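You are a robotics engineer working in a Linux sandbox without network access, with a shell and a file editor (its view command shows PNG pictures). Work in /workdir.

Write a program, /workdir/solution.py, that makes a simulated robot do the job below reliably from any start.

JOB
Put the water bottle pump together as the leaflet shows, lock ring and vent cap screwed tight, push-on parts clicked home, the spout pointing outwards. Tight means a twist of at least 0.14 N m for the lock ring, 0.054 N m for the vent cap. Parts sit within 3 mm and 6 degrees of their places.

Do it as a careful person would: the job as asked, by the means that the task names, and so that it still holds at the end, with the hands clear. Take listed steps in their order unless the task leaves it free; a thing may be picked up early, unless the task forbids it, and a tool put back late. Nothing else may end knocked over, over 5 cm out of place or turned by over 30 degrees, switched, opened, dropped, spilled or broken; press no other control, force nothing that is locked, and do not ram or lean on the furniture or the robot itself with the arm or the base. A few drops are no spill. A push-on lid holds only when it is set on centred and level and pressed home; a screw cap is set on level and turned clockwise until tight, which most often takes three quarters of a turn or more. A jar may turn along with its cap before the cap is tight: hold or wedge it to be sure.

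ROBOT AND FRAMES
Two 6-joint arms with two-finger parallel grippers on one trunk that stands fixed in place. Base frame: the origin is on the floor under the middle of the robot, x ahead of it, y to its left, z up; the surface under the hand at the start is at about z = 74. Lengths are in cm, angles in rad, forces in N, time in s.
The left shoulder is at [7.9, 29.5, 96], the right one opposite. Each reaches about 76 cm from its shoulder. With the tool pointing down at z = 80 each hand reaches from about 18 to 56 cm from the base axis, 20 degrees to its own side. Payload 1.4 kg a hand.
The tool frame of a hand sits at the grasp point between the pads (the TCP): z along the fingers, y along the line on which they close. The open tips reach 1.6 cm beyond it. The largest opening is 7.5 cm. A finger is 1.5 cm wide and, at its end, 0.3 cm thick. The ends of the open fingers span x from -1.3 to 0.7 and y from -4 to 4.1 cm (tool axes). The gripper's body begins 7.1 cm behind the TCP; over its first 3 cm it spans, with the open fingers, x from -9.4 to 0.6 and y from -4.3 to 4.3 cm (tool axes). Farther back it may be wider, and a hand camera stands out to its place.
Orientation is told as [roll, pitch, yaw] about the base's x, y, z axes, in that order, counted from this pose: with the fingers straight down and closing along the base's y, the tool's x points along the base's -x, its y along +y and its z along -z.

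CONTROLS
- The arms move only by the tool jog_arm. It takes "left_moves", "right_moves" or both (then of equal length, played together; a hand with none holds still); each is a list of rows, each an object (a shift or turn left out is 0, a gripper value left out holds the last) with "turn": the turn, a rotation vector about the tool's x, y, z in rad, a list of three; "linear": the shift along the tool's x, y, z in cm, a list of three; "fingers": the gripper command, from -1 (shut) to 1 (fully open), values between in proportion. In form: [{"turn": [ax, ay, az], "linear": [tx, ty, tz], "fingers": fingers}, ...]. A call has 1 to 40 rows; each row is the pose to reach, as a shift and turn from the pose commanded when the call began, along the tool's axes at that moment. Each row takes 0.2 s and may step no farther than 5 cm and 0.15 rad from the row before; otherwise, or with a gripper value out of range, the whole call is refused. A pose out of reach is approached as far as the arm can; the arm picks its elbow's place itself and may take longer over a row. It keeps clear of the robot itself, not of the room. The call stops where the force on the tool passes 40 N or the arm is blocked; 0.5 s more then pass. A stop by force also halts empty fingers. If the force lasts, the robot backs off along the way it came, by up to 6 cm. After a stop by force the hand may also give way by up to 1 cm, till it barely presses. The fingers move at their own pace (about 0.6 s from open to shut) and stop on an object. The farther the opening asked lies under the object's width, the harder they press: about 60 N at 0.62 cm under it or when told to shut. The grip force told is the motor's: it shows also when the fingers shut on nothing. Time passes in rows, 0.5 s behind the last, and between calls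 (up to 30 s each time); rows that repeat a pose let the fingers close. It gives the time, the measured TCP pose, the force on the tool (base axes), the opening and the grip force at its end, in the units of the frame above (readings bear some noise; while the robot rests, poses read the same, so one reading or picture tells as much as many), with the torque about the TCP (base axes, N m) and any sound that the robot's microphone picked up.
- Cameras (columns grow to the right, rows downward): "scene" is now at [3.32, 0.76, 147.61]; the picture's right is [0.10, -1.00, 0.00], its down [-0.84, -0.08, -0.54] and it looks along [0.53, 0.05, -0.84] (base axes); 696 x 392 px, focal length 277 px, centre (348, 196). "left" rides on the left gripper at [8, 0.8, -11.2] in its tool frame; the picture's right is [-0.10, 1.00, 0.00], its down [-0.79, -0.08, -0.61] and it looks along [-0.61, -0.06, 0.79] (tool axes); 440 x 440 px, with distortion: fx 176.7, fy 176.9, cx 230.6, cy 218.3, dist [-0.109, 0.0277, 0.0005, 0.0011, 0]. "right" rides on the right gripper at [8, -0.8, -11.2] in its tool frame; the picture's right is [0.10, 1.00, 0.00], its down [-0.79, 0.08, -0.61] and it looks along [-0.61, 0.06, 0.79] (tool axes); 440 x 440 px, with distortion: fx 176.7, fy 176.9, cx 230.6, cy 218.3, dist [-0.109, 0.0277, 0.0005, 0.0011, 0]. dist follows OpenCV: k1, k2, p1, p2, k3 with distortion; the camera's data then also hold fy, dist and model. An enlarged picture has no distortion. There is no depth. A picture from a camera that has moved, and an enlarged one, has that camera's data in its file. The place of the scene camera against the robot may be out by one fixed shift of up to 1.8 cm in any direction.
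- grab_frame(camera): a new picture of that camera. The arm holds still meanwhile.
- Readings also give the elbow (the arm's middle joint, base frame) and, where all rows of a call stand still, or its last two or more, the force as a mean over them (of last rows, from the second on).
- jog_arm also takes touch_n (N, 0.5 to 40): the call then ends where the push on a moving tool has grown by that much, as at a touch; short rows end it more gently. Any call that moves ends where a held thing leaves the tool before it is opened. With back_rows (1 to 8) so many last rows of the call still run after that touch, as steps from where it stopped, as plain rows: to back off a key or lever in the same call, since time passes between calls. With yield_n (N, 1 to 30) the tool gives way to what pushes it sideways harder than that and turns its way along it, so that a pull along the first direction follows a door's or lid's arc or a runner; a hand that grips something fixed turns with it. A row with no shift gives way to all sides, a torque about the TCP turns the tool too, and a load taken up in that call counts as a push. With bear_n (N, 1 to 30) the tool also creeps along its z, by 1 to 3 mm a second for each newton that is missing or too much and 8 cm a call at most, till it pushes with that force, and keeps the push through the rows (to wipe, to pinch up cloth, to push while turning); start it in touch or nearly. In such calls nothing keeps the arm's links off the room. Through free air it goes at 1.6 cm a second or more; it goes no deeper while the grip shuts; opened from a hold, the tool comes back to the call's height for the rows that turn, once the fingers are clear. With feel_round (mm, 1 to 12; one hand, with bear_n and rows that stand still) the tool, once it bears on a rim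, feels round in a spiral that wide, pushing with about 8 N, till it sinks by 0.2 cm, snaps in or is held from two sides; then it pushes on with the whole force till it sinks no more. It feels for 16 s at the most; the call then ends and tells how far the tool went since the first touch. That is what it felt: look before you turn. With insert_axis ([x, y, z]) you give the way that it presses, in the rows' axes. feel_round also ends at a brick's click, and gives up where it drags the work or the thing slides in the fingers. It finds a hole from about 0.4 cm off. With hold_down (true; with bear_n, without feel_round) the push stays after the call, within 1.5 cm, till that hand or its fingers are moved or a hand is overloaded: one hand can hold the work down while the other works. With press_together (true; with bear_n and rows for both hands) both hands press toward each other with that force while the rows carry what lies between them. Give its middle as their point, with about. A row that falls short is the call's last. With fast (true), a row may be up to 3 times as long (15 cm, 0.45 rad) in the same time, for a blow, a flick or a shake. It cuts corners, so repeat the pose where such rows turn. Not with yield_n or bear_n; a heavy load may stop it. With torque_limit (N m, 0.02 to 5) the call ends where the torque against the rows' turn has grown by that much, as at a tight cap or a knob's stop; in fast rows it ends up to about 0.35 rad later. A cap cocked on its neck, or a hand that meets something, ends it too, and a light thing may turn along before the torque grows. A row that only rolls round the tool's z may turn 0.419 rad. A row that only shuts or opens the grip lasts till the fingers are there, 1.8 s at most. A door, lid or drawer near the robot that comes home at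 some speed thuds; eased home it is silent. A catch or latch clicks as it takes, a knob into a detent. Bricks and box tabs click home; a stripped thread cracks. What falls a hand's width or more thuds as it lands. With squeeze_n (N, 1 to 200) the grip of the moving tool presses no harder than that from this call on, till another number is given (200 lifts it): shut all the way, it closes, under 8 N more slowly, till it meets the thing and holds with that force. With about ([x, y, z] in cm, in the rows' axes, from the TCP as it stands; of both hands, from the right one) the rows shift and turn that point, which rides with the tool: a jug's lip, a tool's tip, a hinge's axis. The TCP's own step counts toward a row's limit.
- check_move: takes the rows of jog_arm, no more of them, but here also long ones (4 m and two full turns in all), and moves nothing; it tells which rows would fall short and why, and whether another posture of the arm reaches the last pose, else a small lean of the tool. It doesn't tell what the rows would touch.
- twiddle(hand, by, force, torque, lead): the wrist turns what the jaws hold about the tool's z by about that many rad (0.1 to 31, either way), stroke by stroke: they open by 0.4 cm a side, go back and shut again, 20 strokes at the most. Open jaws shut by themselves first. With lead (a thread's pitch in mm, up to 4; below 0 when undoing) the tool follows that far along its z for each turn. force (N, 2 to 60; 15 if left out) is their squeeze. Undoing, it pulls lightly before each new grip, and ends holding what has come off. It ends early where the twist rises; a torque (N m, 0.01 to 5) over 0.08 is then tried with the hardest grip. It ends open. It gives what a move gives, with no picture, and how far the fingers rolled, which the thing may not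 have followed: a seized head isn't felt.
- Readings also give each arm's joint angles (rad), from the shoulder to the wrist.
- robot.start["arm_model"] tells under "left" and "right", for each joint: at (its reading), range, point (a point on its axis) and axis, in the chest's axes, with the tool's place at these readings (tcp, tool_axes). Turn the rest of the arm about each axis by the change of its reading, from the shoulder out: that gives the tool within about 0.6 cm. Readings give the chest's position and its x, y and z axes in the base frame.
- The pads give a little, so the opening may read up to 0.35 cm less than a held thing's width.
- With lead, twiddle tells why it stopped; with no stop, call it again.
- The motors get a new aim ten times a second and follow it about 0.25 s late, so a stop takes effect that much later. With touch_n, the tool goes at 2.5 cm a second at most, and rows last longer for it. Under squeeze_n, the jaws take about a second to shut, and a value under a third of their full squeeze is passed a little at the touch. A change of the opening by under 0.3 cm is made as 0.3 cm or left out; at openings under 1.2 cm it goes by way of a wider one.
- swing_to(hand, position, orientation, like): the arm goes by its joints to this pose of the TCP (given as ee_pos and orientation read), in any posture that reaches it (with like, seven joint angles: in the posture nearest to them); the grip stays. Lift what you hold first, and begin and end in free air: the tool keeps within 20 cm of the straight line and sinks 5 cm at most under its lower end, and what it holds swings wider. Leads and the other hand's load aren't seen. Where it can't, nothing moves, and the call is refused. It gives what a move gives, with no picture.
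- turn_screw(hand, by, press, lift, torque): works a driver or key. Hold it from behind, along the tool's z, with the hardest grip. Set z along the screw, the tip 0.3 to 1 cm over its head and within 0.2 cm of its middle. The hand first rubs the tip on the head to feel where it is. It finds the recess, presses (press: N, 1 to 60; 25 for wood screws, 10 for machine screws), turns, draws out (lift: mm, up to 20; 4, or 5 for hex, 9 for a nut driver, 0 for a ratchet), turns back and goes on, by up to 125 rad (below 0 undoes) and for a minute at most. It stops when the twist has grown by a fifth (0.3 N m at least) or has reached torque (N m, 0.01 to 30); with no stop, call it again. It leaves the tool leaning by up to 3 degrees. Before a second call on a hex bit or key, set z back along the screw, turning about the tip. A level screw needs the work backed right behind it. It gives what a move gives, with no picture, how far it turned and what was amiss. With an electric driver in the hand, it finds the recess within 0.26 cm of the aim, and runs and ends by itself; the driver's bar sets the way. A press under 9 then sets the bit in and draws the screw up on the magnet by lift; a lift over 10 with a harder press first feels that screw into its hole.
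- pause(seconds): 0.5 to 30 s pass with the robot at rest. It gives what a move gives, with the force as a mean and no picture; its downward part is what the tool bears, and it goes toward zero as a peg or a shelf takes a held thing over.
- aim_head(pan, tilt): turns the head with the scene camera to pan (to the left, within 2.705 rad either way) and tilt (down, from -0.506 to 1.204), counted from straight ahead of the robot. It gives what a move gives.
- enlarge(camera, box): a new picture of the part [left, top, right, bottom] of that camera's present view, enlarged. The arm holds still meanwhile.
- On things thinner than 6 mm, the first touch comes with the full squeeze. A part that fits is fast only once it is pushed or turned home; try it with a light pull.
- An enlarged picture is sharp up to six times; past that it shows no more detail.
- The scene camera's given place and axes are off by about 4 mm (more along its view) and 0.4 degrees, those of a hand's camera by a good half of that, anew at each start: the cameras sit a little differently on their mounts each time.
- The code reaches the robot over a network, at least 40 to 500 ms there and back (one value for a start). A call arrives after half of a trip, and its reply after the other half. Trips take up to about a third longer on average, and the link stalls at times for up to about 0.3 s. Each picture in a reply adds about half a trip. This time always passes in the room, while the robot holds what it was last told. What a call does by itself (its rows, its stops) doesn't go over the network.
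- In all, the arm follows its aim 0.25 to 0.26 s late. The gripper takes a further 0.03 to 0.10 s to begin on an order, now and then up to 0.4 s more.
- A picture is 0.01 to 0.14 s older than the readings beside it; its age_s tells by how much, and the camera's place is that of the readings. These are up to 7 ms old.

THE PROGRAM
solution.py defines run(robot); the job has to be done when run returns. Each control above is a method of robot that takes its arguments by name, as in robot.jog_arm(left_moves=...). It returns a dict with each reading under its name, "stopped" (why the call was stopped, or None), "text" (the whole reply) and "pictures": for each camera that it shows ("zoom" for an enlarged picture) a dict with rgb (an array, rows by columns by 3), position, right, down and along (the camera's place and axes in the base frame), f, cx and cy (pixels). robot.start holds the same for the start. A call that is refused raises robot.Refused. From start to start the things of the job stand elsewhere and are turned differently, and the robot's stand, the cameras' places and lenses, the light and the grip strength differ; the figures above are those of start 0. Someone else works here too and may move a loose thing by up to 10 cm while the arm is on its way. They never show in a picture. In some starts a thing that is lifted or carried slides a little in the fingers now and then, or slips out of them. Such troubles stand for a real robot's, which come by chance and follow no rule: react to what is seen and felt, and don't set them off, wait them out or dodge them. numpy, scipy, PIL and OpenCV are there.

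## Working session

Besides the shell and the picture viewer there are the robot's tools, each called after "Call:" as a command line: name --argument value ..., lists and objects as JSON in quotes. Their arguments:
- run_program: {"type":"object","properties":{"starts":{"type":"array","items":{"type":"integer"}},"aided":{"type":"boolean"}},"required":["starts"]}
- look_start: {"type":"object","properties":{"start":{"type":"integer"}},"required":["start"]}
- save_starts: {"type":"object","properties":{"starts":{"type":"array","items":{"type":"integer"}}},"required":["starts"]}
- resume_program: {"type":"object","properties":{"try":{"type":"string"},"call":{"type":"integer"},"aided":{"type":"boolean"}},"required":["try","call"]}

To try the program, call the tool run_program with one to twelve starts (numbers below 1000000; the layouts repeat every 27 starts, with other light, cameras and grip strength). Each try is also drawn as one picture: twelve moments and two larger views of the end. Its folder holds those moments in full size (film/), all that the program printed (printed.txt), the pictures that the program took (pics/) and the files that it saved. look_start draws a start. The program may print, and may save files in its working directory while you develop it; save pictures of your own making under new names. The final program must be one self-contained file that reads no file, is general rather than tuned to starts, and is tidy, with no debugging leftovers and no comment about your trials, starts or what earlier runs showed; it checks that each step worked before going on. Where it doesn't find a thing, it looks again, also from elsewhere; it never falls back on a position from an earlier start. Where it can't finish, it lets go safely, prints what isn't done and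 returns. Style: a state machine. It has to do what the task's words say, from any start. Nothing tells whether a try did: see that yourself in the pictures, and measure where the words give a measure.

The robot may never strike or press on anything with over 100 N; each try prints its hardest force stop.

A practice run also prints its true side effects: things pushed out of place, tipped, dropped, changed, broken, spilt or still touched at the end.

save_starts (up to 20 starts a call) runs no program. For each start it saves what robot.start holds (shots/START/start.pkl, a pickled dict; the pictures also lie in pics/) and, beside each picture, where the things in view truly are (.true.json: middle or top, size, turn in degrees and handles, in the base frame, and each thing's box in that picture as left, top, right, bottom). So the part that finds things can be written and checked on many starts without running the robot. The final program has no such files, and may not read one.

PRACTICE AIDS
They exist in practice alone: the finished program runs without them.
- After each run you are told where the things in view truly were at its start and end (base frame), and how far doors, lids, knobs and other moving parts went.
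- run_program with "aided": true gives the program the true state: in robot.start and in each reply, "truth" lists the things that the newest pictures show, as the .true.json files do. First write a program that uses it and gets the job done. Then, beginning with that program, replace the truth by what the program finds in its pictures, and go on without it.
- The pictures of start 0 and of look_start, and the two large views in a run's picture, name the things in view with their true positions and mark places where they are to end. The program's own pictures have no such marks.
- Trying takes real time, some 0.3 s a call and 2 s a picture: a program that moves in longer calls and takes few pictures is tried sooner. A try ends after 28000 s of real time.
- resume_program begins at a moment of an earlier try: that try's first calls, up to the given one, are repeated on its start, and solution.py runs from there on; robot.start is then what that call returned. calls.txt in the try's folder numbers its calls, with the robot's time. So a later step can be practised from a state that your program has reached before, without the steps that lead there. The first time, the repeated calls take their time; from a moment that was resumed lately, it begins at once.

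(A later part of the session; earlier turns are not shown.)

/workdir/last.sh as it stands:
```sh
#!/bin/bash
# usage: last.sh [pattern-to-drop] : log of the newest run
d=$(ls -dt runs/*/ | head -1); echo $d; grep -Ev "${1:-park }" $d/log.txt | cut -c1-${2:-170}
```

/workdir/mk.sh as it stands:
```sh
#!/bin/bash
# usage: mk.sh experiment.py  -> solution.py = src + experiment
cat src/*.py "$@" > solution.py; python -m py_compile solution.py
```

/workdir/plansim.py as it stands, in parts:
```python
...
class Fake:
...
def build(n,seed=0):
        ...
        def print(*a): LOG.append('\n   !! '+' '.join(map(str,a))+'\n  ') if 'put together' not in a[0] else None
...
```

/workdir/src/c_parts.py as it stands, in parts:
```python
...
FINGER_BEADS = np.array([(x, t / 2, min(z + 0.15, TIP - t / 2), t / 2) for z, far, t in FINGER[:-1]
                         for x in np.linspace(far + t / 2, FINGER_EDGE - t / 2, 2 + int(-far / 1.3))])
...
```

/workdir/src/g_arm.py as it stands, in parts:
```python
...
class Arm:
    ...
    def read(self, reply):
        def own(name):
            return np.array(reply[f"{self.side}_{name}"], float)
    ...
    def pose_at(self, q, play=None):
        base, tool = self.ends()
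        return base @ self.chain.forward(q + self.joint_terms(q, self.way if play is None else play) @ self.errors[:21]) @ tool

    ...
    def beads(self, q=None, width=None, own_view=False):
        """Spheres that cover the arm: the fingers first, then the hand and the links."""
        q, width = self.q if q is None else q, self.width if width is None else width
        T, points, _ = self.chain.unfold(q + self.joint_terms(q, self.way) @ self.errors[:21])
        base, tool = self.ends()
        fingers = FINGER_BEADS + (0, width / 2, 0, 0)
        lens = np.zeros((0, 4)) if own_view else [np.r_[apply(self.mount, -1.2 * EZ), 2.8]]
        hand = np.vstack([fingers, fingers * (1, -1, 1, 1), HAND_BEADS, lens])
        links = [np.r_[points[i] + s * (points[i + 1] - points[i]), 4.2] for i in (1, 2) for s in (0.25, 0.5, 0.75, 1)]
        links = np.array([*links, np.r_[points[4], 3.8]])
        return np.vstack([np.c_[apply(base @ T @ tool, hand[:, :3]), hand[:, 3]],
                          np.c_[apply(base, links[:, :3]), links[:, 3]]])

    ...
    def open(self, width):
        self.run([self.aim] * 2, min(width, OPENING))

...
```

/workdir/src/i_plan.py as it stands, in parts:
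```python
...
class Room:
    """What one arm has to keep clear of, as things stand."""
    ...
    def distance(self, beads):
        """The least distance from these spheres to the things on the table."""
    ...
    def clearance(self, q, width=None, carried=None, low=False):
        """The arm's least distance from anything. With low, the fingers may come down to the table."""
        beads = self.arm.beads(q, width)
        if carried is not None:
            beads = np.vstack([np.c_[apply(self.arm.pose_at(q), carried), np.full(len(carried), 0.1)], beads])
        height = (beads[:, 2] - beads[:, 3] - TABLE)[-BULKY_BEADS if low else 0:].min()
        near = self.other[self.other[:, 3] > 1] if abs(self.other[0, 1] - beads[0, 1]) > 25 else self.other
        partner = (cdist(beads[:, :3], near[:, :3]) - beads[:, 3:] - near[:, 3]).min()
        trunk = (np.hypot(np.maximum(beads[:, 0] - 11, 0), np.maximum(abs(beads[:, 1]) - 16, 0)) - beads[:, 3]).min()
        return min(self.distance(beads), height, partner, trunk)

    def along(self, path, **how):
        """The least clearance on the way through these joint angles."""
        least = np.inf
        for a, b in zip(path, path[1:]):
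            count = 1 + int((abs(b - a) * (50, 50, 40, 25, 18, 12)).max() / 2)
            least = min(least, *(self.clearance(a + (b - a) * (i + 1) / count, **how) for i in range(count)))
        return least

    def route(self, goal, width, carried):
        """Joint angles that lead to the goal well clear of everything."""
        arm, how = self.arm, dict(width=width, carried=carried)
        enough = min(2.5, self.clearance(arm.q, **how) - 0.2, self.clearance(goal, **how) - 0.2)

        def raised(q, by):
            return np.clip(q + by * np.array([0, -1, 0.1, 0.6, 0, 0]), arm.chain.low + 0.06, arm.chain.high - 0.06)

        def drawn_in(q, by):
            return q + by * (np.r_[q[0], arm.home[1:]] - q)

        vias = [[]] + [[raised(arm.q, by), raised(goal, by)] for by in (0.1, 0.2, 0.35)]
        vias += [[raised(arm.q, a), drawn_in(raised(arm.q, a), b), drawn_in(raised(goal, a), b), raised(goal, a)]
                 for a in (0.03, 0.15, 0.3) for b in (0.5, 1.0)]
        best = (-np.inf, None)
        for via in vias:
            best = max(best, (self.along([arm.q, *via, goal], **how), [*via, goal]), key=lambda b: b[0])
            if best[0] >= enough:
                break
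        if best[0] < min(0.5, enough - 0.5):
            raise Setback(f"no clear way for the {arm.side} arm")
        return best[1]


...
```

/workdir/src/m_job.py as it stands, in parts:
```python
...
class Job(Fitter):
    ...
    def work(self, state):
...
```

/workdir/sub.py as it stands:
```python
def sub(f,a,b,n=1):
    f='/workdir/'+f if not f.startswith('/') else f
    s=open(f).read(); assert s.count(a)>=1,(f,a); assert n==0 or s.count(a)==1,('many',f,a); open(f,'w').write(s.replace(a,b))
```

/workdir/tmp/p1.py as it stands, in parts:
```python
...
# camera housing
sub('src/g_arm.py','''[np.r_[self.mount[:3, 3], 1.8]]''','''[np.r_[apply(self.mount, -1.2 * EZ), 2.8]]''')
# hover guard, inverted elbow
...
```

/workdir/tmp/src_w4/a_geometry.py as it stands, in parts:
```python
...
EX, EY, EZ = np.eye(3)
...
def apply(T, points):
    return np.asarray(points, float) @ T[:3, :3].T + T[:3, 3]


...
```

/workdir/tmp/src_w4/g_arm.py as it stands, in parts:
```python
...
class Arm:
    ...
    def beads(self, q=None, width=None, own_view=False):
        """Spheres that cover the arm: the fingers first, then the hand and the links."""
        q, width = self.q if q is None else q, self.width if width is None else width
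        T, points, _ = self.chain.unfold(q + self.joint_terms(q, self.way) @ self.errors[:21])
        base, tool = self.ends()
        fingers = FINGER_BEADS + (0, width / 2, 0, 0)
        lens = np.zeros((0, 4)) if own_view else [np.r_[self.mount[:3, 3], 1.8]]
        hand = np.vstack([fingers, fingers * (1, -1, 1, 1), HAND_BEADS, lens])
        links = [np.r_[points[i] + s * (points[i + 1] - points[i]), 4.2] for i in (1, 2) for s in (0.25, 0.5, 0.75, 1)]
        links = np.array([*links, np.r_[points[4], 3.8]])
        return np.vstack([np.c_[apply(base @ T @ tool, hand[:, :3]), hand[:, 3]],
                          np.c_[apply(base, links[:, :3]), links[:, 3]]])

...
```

```bash
cd /workdir; ./last.sh 'xxxx' 170 | head -40; sleep 200; cat tmp/ps0.out | cut -c1-330
```

```text
runs/034_start3/
[135 0] STATE mend seal ring real 0
[135 0]  centre left seal ring
[137 190]   fit#1 l pump body 0.68 564 [ 0.09 -0.21 -0.02] [-0.2 -0.   0. ]
[140 196]   hover l 2 calls; miss [ 0.15 -0.09 -0.06] [-0.9 -0.2  0.1] up 24 lag [ 3 19 -5 -6 14 -9]
[141 196]   fit#2 l pump body 0.70 680 [-0.08  0.06  0.03] [0.3 0.1 0.2]
[141 196]   hover l 0 calls; miss [ 0.08 -0.06 -0.03] [-0.8 -0.2  0.2] up 25 lag [ 3 19 -5 -6 14 -9]
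[143 198]   descend [-0.27  0.23 -0.65  1.46  0.8  -0.14] F [-8. 11. -1. -5.  4.  6.]
[145 202] STATE check seal ring real 8
[146 202]   fit#3 l pump body 0.76 742 [-0.2   0.02  0.05] [0.3 0.2 0.1]
[147 202]   fit#4 l seal ring 0.69 341 [-0.08 -0.06 -0.01] [ 0.4  0.3 -0. ]
[149 203]   fit#5 l pump body 0.75 788 [ 0.04  0.01 -0.08] [ 0.3  0.1 -0.1]
[150 203]   fit#6 l seal ring 0.71 335 [ 0.05 -0.12 -0.09] [-0.9 -0.   0. ]
[150 203]  inspect left seal ring -> True
[150 203]  off seat 0.13 -0.03 0.005 clicked False
[150 203] real 11 s
0 body(49,1) 2s FAIL: 
   !! fetch: no way to bring the seal ring
   !! Not done: seal ring, valve ball, valve cage, bellows, lock ring, vent cap, riser pipe, spout, press top
1 body(45,-16) 17s DONE: seal:L(0.6) ->(36,2,80) seal:R | ball:R(0.6) | cage:R | bellows:L ->(38,6,-43) bellows:R | ring:L(0.4) ->(36,2,87) ring:R span0.6 | body:R ->(42,-18,109) cap:R(0.4) ->(46,-36,120) cap:R span1.1 | body:R ->(40,-16,-70) pipe:L(0.2) ->(37,31,-176) pipe:L(0.2) pipe:R | spout:L(0.5) spout:R | top:R(0.4) ->(40
2 body(59,0) 23s DONE: body:R(0.6) ->(40,-6,133) seal:L | ball:L(0.4) | cage:L | bellows:R(0.8) ->(42,-34,18) bellows:R | ring:L(0.8) ->(50,-14,-39) ring:R span0.8 | cap:R span1.1 | body:R ->(42,-3,-43) pipe:R(0.7) ->(45,13,-160) pipe:L(0.2) pipe:R | spout:L(0.5) spout:R | top:R |
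3 body(57,-11) 13s DONE: body:R(0.4) ->(38,-6,131) seal:L | ball:L | cage:L | bellows:R | ring:R(0.6) ->(38,-34,-80) ring:R span0.9 | cap:R span1.1 | body:R ->(40,4,44) pipe:R(0.5) pipe:L | spout:R(0.2) spout:L | top:L(0.8) ->(38,24,-84) top:L |
4 body(49,1) 20s DONE: seal:L | body:L(0.4) ->(37,-4,133) ball:L | cage:L | bellows:L(0.6) ->(50,-10,25) bellows:R | ring:L(0.6) ->(50,-10,-78) ring:R span0.9 | cap:R span1.1 | body:R ->(38,-4,-46) pipe:L ->(39,27,-105) pipe:L(0.2) pipe:R | spout:R(0.2) ->(42,4,-33) spout:L(0.5) spout:R | top:R(0.6) ->(40,-34,103) top:R |
5 body(42,-12) 22s DONE: seal:L ->(36,-4,-39) seal:R | ball:R(0.8) | cage:R(0.8) ->(38,-34,18) cage:R | body:R ->(40,-12,128) bellows:R(0.8) ->(40,-32,33) bellows:R | ring:L(0.8) ->(50,-18,-120) ring:R span0.9 | cap:L(0.2) ->(34,8,88) cap:R span1.1 | body:R ->(40,-12,-51) pipe:L(0.2) ->(37,18,160) pipe:L(0.2) pipe:R | spout:L(0.
6 body(52,-11) 21s DONE: seal:L(0.6) ->(38,-10,139) seal:R | ball:L(0.8) | cage:L ->(36,-8,140) cage:R | body:R ->(39,-11,128) bellows:R(0.8) ->(44,-34,-55) bellows:R | ring:R(0.6) ->(40,-34,-135) ring:R span0.9 | cap:L ->(36,8,141) cap:R span1.1 | body:R ->(40,-12,-51) pipe:L(0.9) ->(37,13,152) pipe:L(0.2) pipe:R | spout:R(0.7)
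7 body(39,2) 17s DONE: seal:L | ball:L | cage:L(0.8) ->(42,-20,-47) cage:R(0.2) | body:L ->(40,1,-119) bellows:L(0.6) ->(50,18,76) bellows:L | ring:L(0.6) ->(50,18,-33) ring:L span0.8 | cap:R(0.8) ->(48,18,43) cap:L span0.9 | body:L ->(37,1,62) pipe:R(0.5) pipe:L | spout:R(0.2) spout:L | top:L |
8 body(39,26) 32s DONE: seal:L | ball:L | cage:L | body:L ->(42,10,-114) bellows:L(0.6) ->(38,32,66) bellows:L | ring:L(0.6) ->(38,32,-92) ring:L span0.9 | cap:L span0.9 | body:L ->(42,7,63) pipe:L(0.9) ->(40,-20,-86) pipe:R(0.2) pipe:L | spout:R(0.7) spout:L | top:R ->(28,-2,140) top:L |
9 body(51,-16) 35s DONE: seal:R(0.2) | ball:R | cage:L(0.6) ->(34,-8,52) cage:R(0.2) | body:R ->(37,-10,128) bellows:R(0.2) | ring:R(0.8) ->(38,-34,138) ring:R span0.9 | cap:R span1.1 | body:R ->(42,-7,-46) pipe:L(0.5) ->(36,14,74) pipe:L(0.2) pipe:R | spout:R ->(36,12,-32) spout:L(0.7) spout:R | top:R |
10 body(34,-12) 12s DONE: seal:L | ball:R(0.6) | cage:L(0.6) ->(32,10,-155) cage:R | body:R ->(38,-15,107) bellows:L ->(36,8,-54) bellows:R | ring:R span0.9 | cap:R span1.1 | body:R ->(38,-15,-72) pipe:L(0.5) ->(31,9,141) pipe:L(0.2) pipe:R | spout:L(0.5) spout:R | top:R |
11 body(34,-19) 11s DONE: seal:R | ball:R(0.6) | cage:L ->(36,0,-140) cage:R | body:R ->(36,-13,107) bellows:L ->(36,0,-156) bellows:R | ring:R span0.8 | cap:R span1.0 | body:R ->(40,-12,-51) pipe:L(0.2) pipe:R | spout:L(0.5) spout:R | top:R |
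12 body(37,-14) 20s DONE: seal:R(0.6) ->(38,-36,-34) seal:R | ball:R(0.6) | cage:L(0.4) ->(38,4,78) cage:R | body:R ->(40,6,-133) bellows:L(0.6) ->(40,34,-87) bellows:L | ring:L span0.8 | cap:L span1.1 | body:R ->(42,-8,-46) pipe:R ->(37,9,147) pipe:L(0.2) pipe:R | spout:R(0.9) ->(37,19,-59) spout:L(0.5) spout:R | top:R(0.4) ->(
13 body(35,4) 1s FAIL: 
   !! fetch: no way to bring the seal ring
   !! Not done: seal ring, valve ball, valve cage, bellows, lock ring, vent cap, riser pipe, spout, press top
14 body(52,6) 39s DONE: body:R(0.6) ->(40,-22,88) seal:L ->(40,-2,97) seal:R | ball:R(0.8) | cage:R | bellows:L(0.8) ->(34,0,69) bellows:R | ring:R span0.8 | cap:R span0.9 | body:R ->(37,3,46) pipe:L(0.5) ->(38,-22,-123) pipe:R(0.2) pipe:L | spout:R ->(34,-20,96) spout:R(0.5) spout:L | top:L(0.6) ->(38,24,-167) top:L |
15 body(53,1) 28s DONE: body:R(0.6) ->(36,-14,107) seal:R | ball:R | cage:L(0.4) ->(48,-6,-123) cage:R | bellows:L(0.6) ->(50,-12,-177) bellows:R | ring:R(0.6) ->(40,-36,33) ring:R span0.8 | cap:R span1.0 | body:R ->(42,-12,-66) pipe:R(0.5) ->(39,13,-163) pipe:L(0.2) pipe:R | spout:R(0.9) ->(41,17,-60) spout:L(0.5) spout:R | top
16 body(53,-15) 45s DONE: seal:R | ball:R(0.4) | cage:R | body:R ->(36,3,-131) bellows:L(0.2) | ring:L span0.9 | cap:L span1.1 | body:L ->(36,-3,-48) pipe:R(0.7) ->(37,15,154) pipe:L(0.2) pipe:R | spout:R(0.5) ->(36,13,-25) spout:L(0.5) spout:R | top:R |
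17 body(46,30) 17s DONE: seal:L | ball:L | cage:R(0.6) ->(32,-4,-130) cage:L | body:L(0.4) ->(40,-6,133) bellows:R(0.6) ->(38,-32,-7) bellows:R | ring:R(0.6) ->(38,-34,165) ring:R span0.8 | cap:R span1.1 | body:R ->(42,-6,-45) pipe:L(0.5) pipe:R | spout:R(0.7) ->(45,13,-63) spout:L(0.5) spout:R | top:R |
18 body(55,5) 24s DONE: body:L(0.4) ->(38,4,-133) seal:L | ball:L | cage:L(0.8) ->(38,24,21) cage:L | bellows:L(0.8) ->(40,26,121) bellows:L | ring:L(0.8) ->(40,28,62) ring:L span0.9 | cap:L span1.1 | body:R ->(38,-10,-51) pipe:L(0.7) ->(37,24,169) pipe:L(0.2) pipe:R | spout:R(0.5) ->(44,6,-29) spout:L(0.5) spout:R | top:R |
19 body(51,0) 22s DONE: body:L(0.4) ->(35,10,-109) seal:L | ball:L | cage:L | bellows:L | ring:L span0.8 | cap:R ->(34,-8,-36) cap:L span0.9 | body:L ->(36,5,50) pipe:R(0.2) pipe:L | spout:R(0.5) ->(33,-16,-52) spout:R(0.7) spout:L | top:L |
```

```bash
cd /workdir && cat > tmp/p2.py <<'E'
from sub import sub
sub('src/g_arm.py','''[np.r_[apply(self.mount, -1.2 * EZ), 2.8]]''','''[np.r_[self.mount[:3, 3], 1.8]]''')
sub('src/i_plan.py','''        partner = (cdist(beads[:, :3], near[:, :3]) - beads[:, 3:] - near[:, 3]).min()
''','''        own, others = (b[:, 3] + 0.8 * (b[:, 3] > 1.7) for b in (beads, near))      # more room round the bulky parts
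        partner = (cdist(beads[:, :3], near[:, :3]) - own[:, None] - others).min()
''')
E
PYTHONPATH=. python tmp/p2.py; cat > tmp/t3.py <<'E'
import pickle,numpy as np,sys
np.set_printoptions(precision=1,suppress=True,linewidth=200)
for run,a,b,arm in (('034_start3',138,144,0),('033_start2',400,404,1)):
    rec=pickle.load(open('/workdir/runs/%s/rec.pkl'%run,'rb'))
    for n,name,k,r,arms in rec:
        if a<=n<=b:
            aim,q,T=arms[arm]; print(n,name,r['time_s'],'aim',aim*1000,'q',q*1000,'lag',(aim-q)*1000,'z %.2f'%T[2,3])
E
python tmp/t3.py
```

```text
138 jog_arm 191.3 aim [ 928.7 1155.1  672.8 1262.2 1593.6 -670.4] q [ 925.6 1149.   674.7 1290.4 1578.8 -653.3] lag [  3.1   6.1  -1.9 -28.2  14.9 -17.1] z 82.03
139 jog_arm 193.8 aim [ 928.8 1148.9  672.8 1252.9 1593.6 -670.4] q [ 926.  1133.7  665.  1259.2 1579.2 -660.6] lag [ 2.8 15.2  7.9 -6.3 14.5 -9.8] z 82.90
140 jog_arm 195.9 aim [ 929.5 1148.9  672.8 1263.9 1593.6 -670.4] q [ 926.3 1130.1  677.6 1270.1 1579.5 -661. ] lag [ 3.1 18.8 -4.8 -6.2 14.1 -9.5] z 82.76
142 jog_arm 197.5 aim [ 929.5 1179.6  672.8 1263.9 1593.6 -670.4] q [ 926.4 1150.5  672.4 1271.1 1578.2 -661.3] lag [ 3.1 29.1  0.4 -7.2 15.4 -9.2] z 81.96
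143 jog_arm 198.3 aim [ 929.5 1189.7  672.8 1263.9 1593.6 -670.4] q [ 926.8 1169.7  677.8 1270.2 1578.8 -660.2] lag [  2.7  20.1  -5.   -6.2  14.8 -10.2] z 80.94
144 jog_arm 200.5 aim [ 929.5 1189.7  672.8 1263.9 1593.6 -670.4] q [ 927.1 1171.1  675.8 1269.5 1580.4 -660.9] lag [ 2.4 18.6 -3.  -5.6 13.2 -9.5] z 80.92
402 jog_arm 564.7 aim [ 549.7  887.8 1095.4 1240.1 1344.3 -219.3] q [ 543.3  851.5 1098.7 1240.  1331.4 -231.4] lag [ 6.3 36.4 -3.4  0.1 12.9 12.1] z 85.86
403 jog_arm 565.6 aim [ 549.7  898.6 1095.4 1240.1 1344.3 -219.3] q [ 544.4  868.2 1099.1 1239.7 1333.2 -230.1] lag [ 5.2 30.4 -3.7  0.4 11.1 10.9] z 85.18
404 jog_arm 569.3 aim [ 650.1  893.8 1095.4 1217.4 1566.2 -219.3] q [ 642.2  872.8 1098.7 1225.  1542.5 -229.6] lag [ 7.8 21.  -3.3 -7.6 23.7 10.3] z 84.69
```

```bash
cd /workdir && export OMP_NUM_THREADS=1 && (timeout 200 python plansim.py 0 0 1 > tmp/a.txt 2>&1 & timeout 200 python plansim.py 0 5 7 > tmp/b.txt 2>&1; wait; cat tmp/a.txt tmp/b.txt | cut -c1-400); ./mk.sh exp/dev.py
```

```text
0 body(49,1) 18s DONE: seal:L(0.8) ->(38,32,-98) seal:L | ball:L(0.4) | cage:L | body:R(0.4) ->(40,-26,86) bellows:L ->(34,-10,138) bellows:R | ring:R span0.8 | cap:R span1.0 | body:R ->(37,-16,-72) pipe:R(0.5) ->(39,9,148) pipe:L(0.2) pipe:R | spout:L ->(32,5,36) spout:L(0.5) spout:R | top:R |
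1 body(45,-16) 19s DONE: seal:L(0.6) ->(36,2,80) seal:R | ball:R(0.8) | cage:R | body:R ->(46,-18,95) bellows:L ->(38,6,-43) bellows:R | ring:L(0.4) ->(36,2,87) ring:R span0.8 | cap:R(0.4) ->(38,-36,118) cap:R span0.9 | body:R ->(42,-18,-70) pipe:L(0.2) ->(37,31,-176) pipe:L(0.2) pipe:R | spout:L(0.5) spout:R | top:R(0.4) ->(40,-36,34) top:R |
5 body(42,-12) 22s DONE: seal:L ->(36,-4,-39) seal:R | ball:R(0.8) | cage:R(0.8) ->(38,-34,18) cage:R | body:R ->(42,-22,90) bellows:L ->(38,-6,139) bellows:R | ring:L(0.8) ->(38,-6,-156) ring:R span0.8 | cap:L(0.4) ->(38,-4,-23) cap:R span1.0 | body:R ->(39,-12,-51) pipe:L(0.2) ->(37,18,160) pipe:L(0.2) pipe:R | spout:L(0.5) spout:R | top:R |
7 body(39,2) 18s FAIL: seal:L | ball:L | cage:L(0.8) ->(42,-20,-30) cage:R(0.2) | body:L ->(48,16,-98) bellows:R ->(34,0,2) bellows:L | ring:R(0.6) ->(34,0,4) ring:L span0.8 | cap:R(0.8) ->(30,-4,41) cap:L span0.9 | body:L ->(38,2,45) pipe:R(0.5) pipe:L 
   !! fetch: no clear way for the right arm
   
   !! recover: no clear way for the right arm
   
   !! recover: no clear way for the right arm
   
   !! recover: no clear way for the right arm
   
   !! recover: no clear way for the right arm
   
   !! recover: no clear way for the right arm
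   
   !! recover: no clear way for the right arm
   
   !! recover: no clear way for the right arm
   
   !! recover: no clear way for the right arm
   
   !! recover: no clear way for the right arm
   
   !! recover: no clear way for the right arm
   
   !! recover: no clear way for the right arm
   
   !! recover: no clear way for the right arm
   
   !! recover: no clear way for the right arm
   
   !! recover: no clear way for the right arm
   
   !! recover: no clear way for the right arm
   
   !! recover: no clear way for the right arm
   
   !! give_up: no clear way for the right arm
   
   !! Not done: riser pipe, spout, press top
  
```

```bash
cd /workdir && cat plansim.py
```

```text
import glob,sys,json,pickle,time,traceback
exec(compile(''.join(open(f).read() for f in sorted(glob.glob('/workdir/src/*.py'))),'all','exec'),globals())
np.set_printoptions(precision=2,suppress=True,linewidth=200)
cv2.setNumThreads(1)
class Fake:
    class Refused(Exception): pass
    def __init__(s,n): s.start=pickle.load(open('/workdir/shots/%d/start.pkl'%n,'rb'))
    def aim_head(s,**k): return {}
    def grab_frame(s,camera): return s.start
    def enlarge(s,camera,box): return {'pictures':{'zoom':s.start['pictures']['scene']}}
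LOG=[]
def follow(s,path,width=None,strains=None,**o):
    s.q=np.array(path[-1]); s.aim=s.q+s.way*.02
    if width is not None: s.width=width; s.grip_force=0
Arm.follow=follow
Arm.hover=lambda s,*a,**k: False
def descend(s,T,point):
    q=s.joints_for(T,0.0)
    if q is None: raise Setback('descend out of reach')
    follow(s,[q])
Arm.descend=descend
Arm.sink=lambda s,T,p,d: follow(s,[s.joints_for(lifted(s.pose,-d),-1)])
def bear(s,p,f): s.link.clicked|=f>15
Arm.bear=bear
def relax(s,width=None):
    s.strain=np.zeros(6)
    if width: s.width=width; s.grip_force=0
Arm.relax=relax
def open_(s,w): s.width=min(w,OPENING); s.grip_force=0
Arm.open=open_
def shut(s,f): s.width=s.load and s.width or s.expect; s.grip_force=20
Arm.shut=shut
_reach=Hands.reach
def reach(s,part,g): g.arm.expect=g.width; _reach(s,part,g)
Hands.reach=reach
Sight.look=lambda *a,**k: True
Sight.find=lambda s: None
def hook(s,arm,place): s.land(arm,lambda: lifted(s.body.pose@place,3))
Fitter.hook=hook
_stroke=Fitter.stroke
def stroke(s,arm,part,lean,yaws,grip):
    _stroke(s,arm,part,lean,yaws,grip); s.turned=s.turned+np.ptp(yaws) if grip else 0
    return float(s.turned>THREAD_TURN)
Fitter.stroke=stroke
def note(name,fmt):
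    fn=getattr(Job,name)
    def g(s,*a,**k): LOG.append(fmt(s,*a,**k)); return fn(s,*a,**k)
    setattr(Job,name,g)
short=lambda k:k.name.split()[-1] if k is not SEAL else 'seal'
note('take',lambda s,p,g:'%s:%s%s'%(short(p.kind),g.arm.side[0].upper(),'(%.1f)'%g.slant if g.slant else ''))
note('put_down',lambda s,a,T:'->(%d,%d,%d)'%(*T[:2,3],np.degrees(azimuth(T[:3,0]))))
note('advance',lambda s:'|')
_screw=Job.screw
def screw(s,arm,part): LOG.append('span%.1f'%np.ptp(s.turning(arm,part.kind,s.body.pose)[2])); _screw(s,arm,part)
Job.screw=screw
def build(n,seed=0):
    rng=np.random.default_rng(n+1000*seed); J=Job(Fake(n)); T={}
    for c in ('scene','left','right'):
        for t in json.load(open('/workdir/shots/%d/pics/000_%s.true.json'%(n,c)))['things']: T[t['name']]=t
    view=J.sight.survey()
    for k,p in J.parts.items():
        if k is BALL: continue
        t=T.get('small dish',T.get('valve ball')) if k is DISH else T[k.name]; c=np.array(t['centre']); yaw=np.radians(t['yaw'])
        if k is PIPE:
            f=J.sight.identify(view,p,c,J.sight.screens(J.sight.head))
            R=set_down(k,f.T)[:3,:3] if f.score>.5 and abs(f.T[2,2])<.5 and not seed else rot(rng.uniform(0,6.3)*EZ)@k.lying[0][:3,:3]; z=k.lying[0][2,3]
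        elif k is SPOUT: L=k.lying[rng.integers(2)]; R=rot(yaw*EZ)@L[:3,:3]; z=L[2,3]
        else: R=rot(yaw*EZ); z=0
        p.rest(pose((*(c-R@k.middle)[:2],TABLE+z),R))
    J.sight.table.account_for(view,[p for p in J.parts.values() if p.parent is None])
    for a in J.arms: follow(a,[a.home],OPENING)
    J.uncalibrated=[]
    return J
def shove(J,p,rng):
    spots,clear=J.free_spots(p); d=np.linalg.norm(spots-p.middle,axis=1); ok=np.flatnonzero((clear>p.kind.radius+1)&(d>6)&(d<10))
    if len(ok): p.rest(pose((spots[rng.choice(ok)]-p.middle)*(1,1,0))@p.pose)
if __name__=='__main__':
    seed=int(sys.argv[1])
    for n in map(int,sys.argv[2:]):
        LOG.clear(); J=build(n,seed); t=time.process_time(); rng=np.random.default_rng(seed*100+n)
        if seed:
            for k in (BODY,*STEPS):
                if k is not BALL and rng.random()<.3: shove(J,J.parts[k],rng)
        print_=print
        def print(*a): LOG.append('\n   !! '+' '.join(map(str,a))+'\n  ') if 'put together' not in a[0] else None
        PATIENCE=20
        try: J.work(J.survey)
        except Exception: LOG.append(traceback.format_exc())
        del print
        print('%d body(%d,%d) %.0fs %s:'%(n,*build(n).body.pose[:2,3],time.process_time()-t,'DONE' if not J.todo else 'FAIL'),*LOG,flush=True)
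```

```bash
cd /workdir && export OMP_NUM_THREADS=1 && cat > tmp/t4.py <<'E'
import sys; sys.argv=['x']
src=open('/workdir/plansim.py').read().split("if __name__")[0]; exec(src)
J=build(7,0)
_route=Room.route
def route(s,goal,width,carried):
    try: return _route(s,goal,width,carried)
    except Setback:
        a=s.arm; print(a.side,a.q,goal,a.pose,J.partner(a).pose,J.partner(a).q)
        for t in np.linspace(0,1,11):
            q=a.q+t*(goal-a.q); b=a.beads(q,width); d=cdist(b[:,:3],s.other[:,:3])-b[:,3:]-s.other[:,3]; i,j=np.unravel_index(d.argmin(),d.shape); nf=2*len(FINGER_BEADS)
            print('%.1f clear %.2f things %.2f partner %.2f'%(t,s.clearance(q,width),s.distance(b),d.min()),i-nf,j-nf, a.pose_at(q)[:3,3])
        traceback.print_stack(); sys.exit()
Room.route=route
J.work(J.survey)
E
python tmp/t4.py 2>&1 | cut -c1-150 | grep -v '^    '
```

```text
  File "/workdir/tmp/t4.py", line 14, in <module>
  File "all", line 2299, in work
  File "all", line 2332, in fetch
  File "all", line 1994, in bring
  File "all", line 1973, in hand_over
  File "all", line 1590, in park
  File "all", line 1585, in travel
  File "/workdir/tmp/t4.py", line 12, in route
right [ 0.58  0.96  1.62 -0.79  0.59 -0.2 ] [-0.35 -0.15  1.75  1.2   1.57  0.  ] [[ 0.02 -1.   -0.   47.02]
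 [-0.12 -0.01  0.99 12.8 ]
 [-0.99 -0.02 -0.12 85.48]
 [ 0.    0.    0.    1.  ]] [[ 0.   -1.   -0.   46.99]
 [-1.   -0.   -0.   19.11]
 [ 0.    0.   -1.   88.9 ]
 [ 0.    0.    0.    1.  ]] [0.16 0.59 1.42 1.13 1.57 1.74]
0.0 clear 3.00 things 4.25 partner 3.80 -40 19 [47.02 12.8  85.48]
0.1 clear 3.52 things 7.69 partner 4.32 -40 19 [51.32  7.96 87.69]
0.2 clear 6.85 things 9.00 partner 9.19 -40 19 [54.41  2.29 89.76]
0.3 clear 5.49 things 5.49 partner 14.80 -47 19 [56.14 -3.92 91.69]
0.4 clear 3.03 things 3.03 partner 20.35 -53 19 [ 56.41 -10.4   93.51]
0.5 clear 0.44 things 0.44 partner 25.66 -60 19 [ 55.21 -16.85  95.25]
0.6 clear -0.49 things -0.49 partner 30.68 -32 19 [ 52.58 -22.96  96.92]
0.7 clear -0.20 things -0.20 partner 35.33 -32 19 [ 48.65 -28.47  98.54]
0.8 clear 2.30 things 2.30 partner 39.68 -32 19 [ 43.57 -33.12 100.13]
0.9 clear 7.64 things 7.64 partner 43.69 -32 19 [ 37.59 -36.71 101.72]
1.0 clear 9.00 things 9.00 partner 47.30 -32 19 [ 30.95 -39.1  103.31]
```

```bash
cd /workdir && export OMP_NUM_THREADS=1 && cat > tmp/p3.py <<'E'
from sub import sub
sub('src/i_plan.py','''        best = (-np.inf, None)
        for via in vias:
            best = max(best, (self.along([arm.q, *via, goal], **how), [*via, goal]), key=lambda b: b[0])
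            if best[0] >= enough:
                break
''','''        vias += [[drawn_in(raised(arm.q + share * (goal - arm.q), a), b) for share in shares]
                 for shares in ((0.3, 0.7), (0.15, 0.85), (0.3,), (0.5,), (0.7,), (0.15, 0.5), (0.5, 0.85))
                 for a, b in ((0, 0.5), (0.2, 0), (0.15, 0.5), (0, 0.9), (0.4, 0.3))]
        best = (-np.inf, None)
        for via in vias:
            best = max(best, (self.along([arm.q, *via, goal], best[0], **how), [*via, goal]), key=lambda b: b[0])
            if best[0] >= enough:
                break
''')
sub('src/i_plan.py','''    def along(self, path, **how):
        """The least clearance on the way through these joint angles."""
        least = np.inf
        for a, b in zip(path, path[1:]):
            count = 1 + int((abs(b - a) * (50, 50, 40, 25, 18, 12)).max() / 2)
            least = min(least, *(self.clearance(a + (b - a) * (i + 1) / count, **how) for i in range(count)))
        return least
''','''    def along(self, path, to_beat, **how):
        """The least clearance on the way through these joint angles, as far as it stays over to_beat."""
        least = np.inf
        for a, b in zip(path, path[1:]):
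            count = 1 + int((abs(b - a) * (50, 50, 40, 25, 18, 12)).max() / 2)
            for i in range(count):
                least = min(least, self.clearance(a + (b - a) * (i + 1) / count, **how))
                if least <= to_beat:
                    return least
        return least
''')
E
PYTHONPATH=. python tmp/p3.py; timeout 200 python plansim.py 0 7 | cut -c1-400;  ./mk.sh exp/dev.py
```

```text
7 body(39,2) 20s DONE: seal:L | ball:L | cage:L(0.8) ->(42,-20,-30) cage:R(0.2) | body:L ->(48,16,-98) bellows:R ->(34,0,2) bellows:L | ring:R(0.6) ->(34,0,4) ring:L span0.8 | cap:R(0.8) ->(30,-4,41) cap:L span0.9 | body:L ->(38,2,45) pipe:R(0.5) pipe:L | spout:R(0.2) spout:L | top:L |
```

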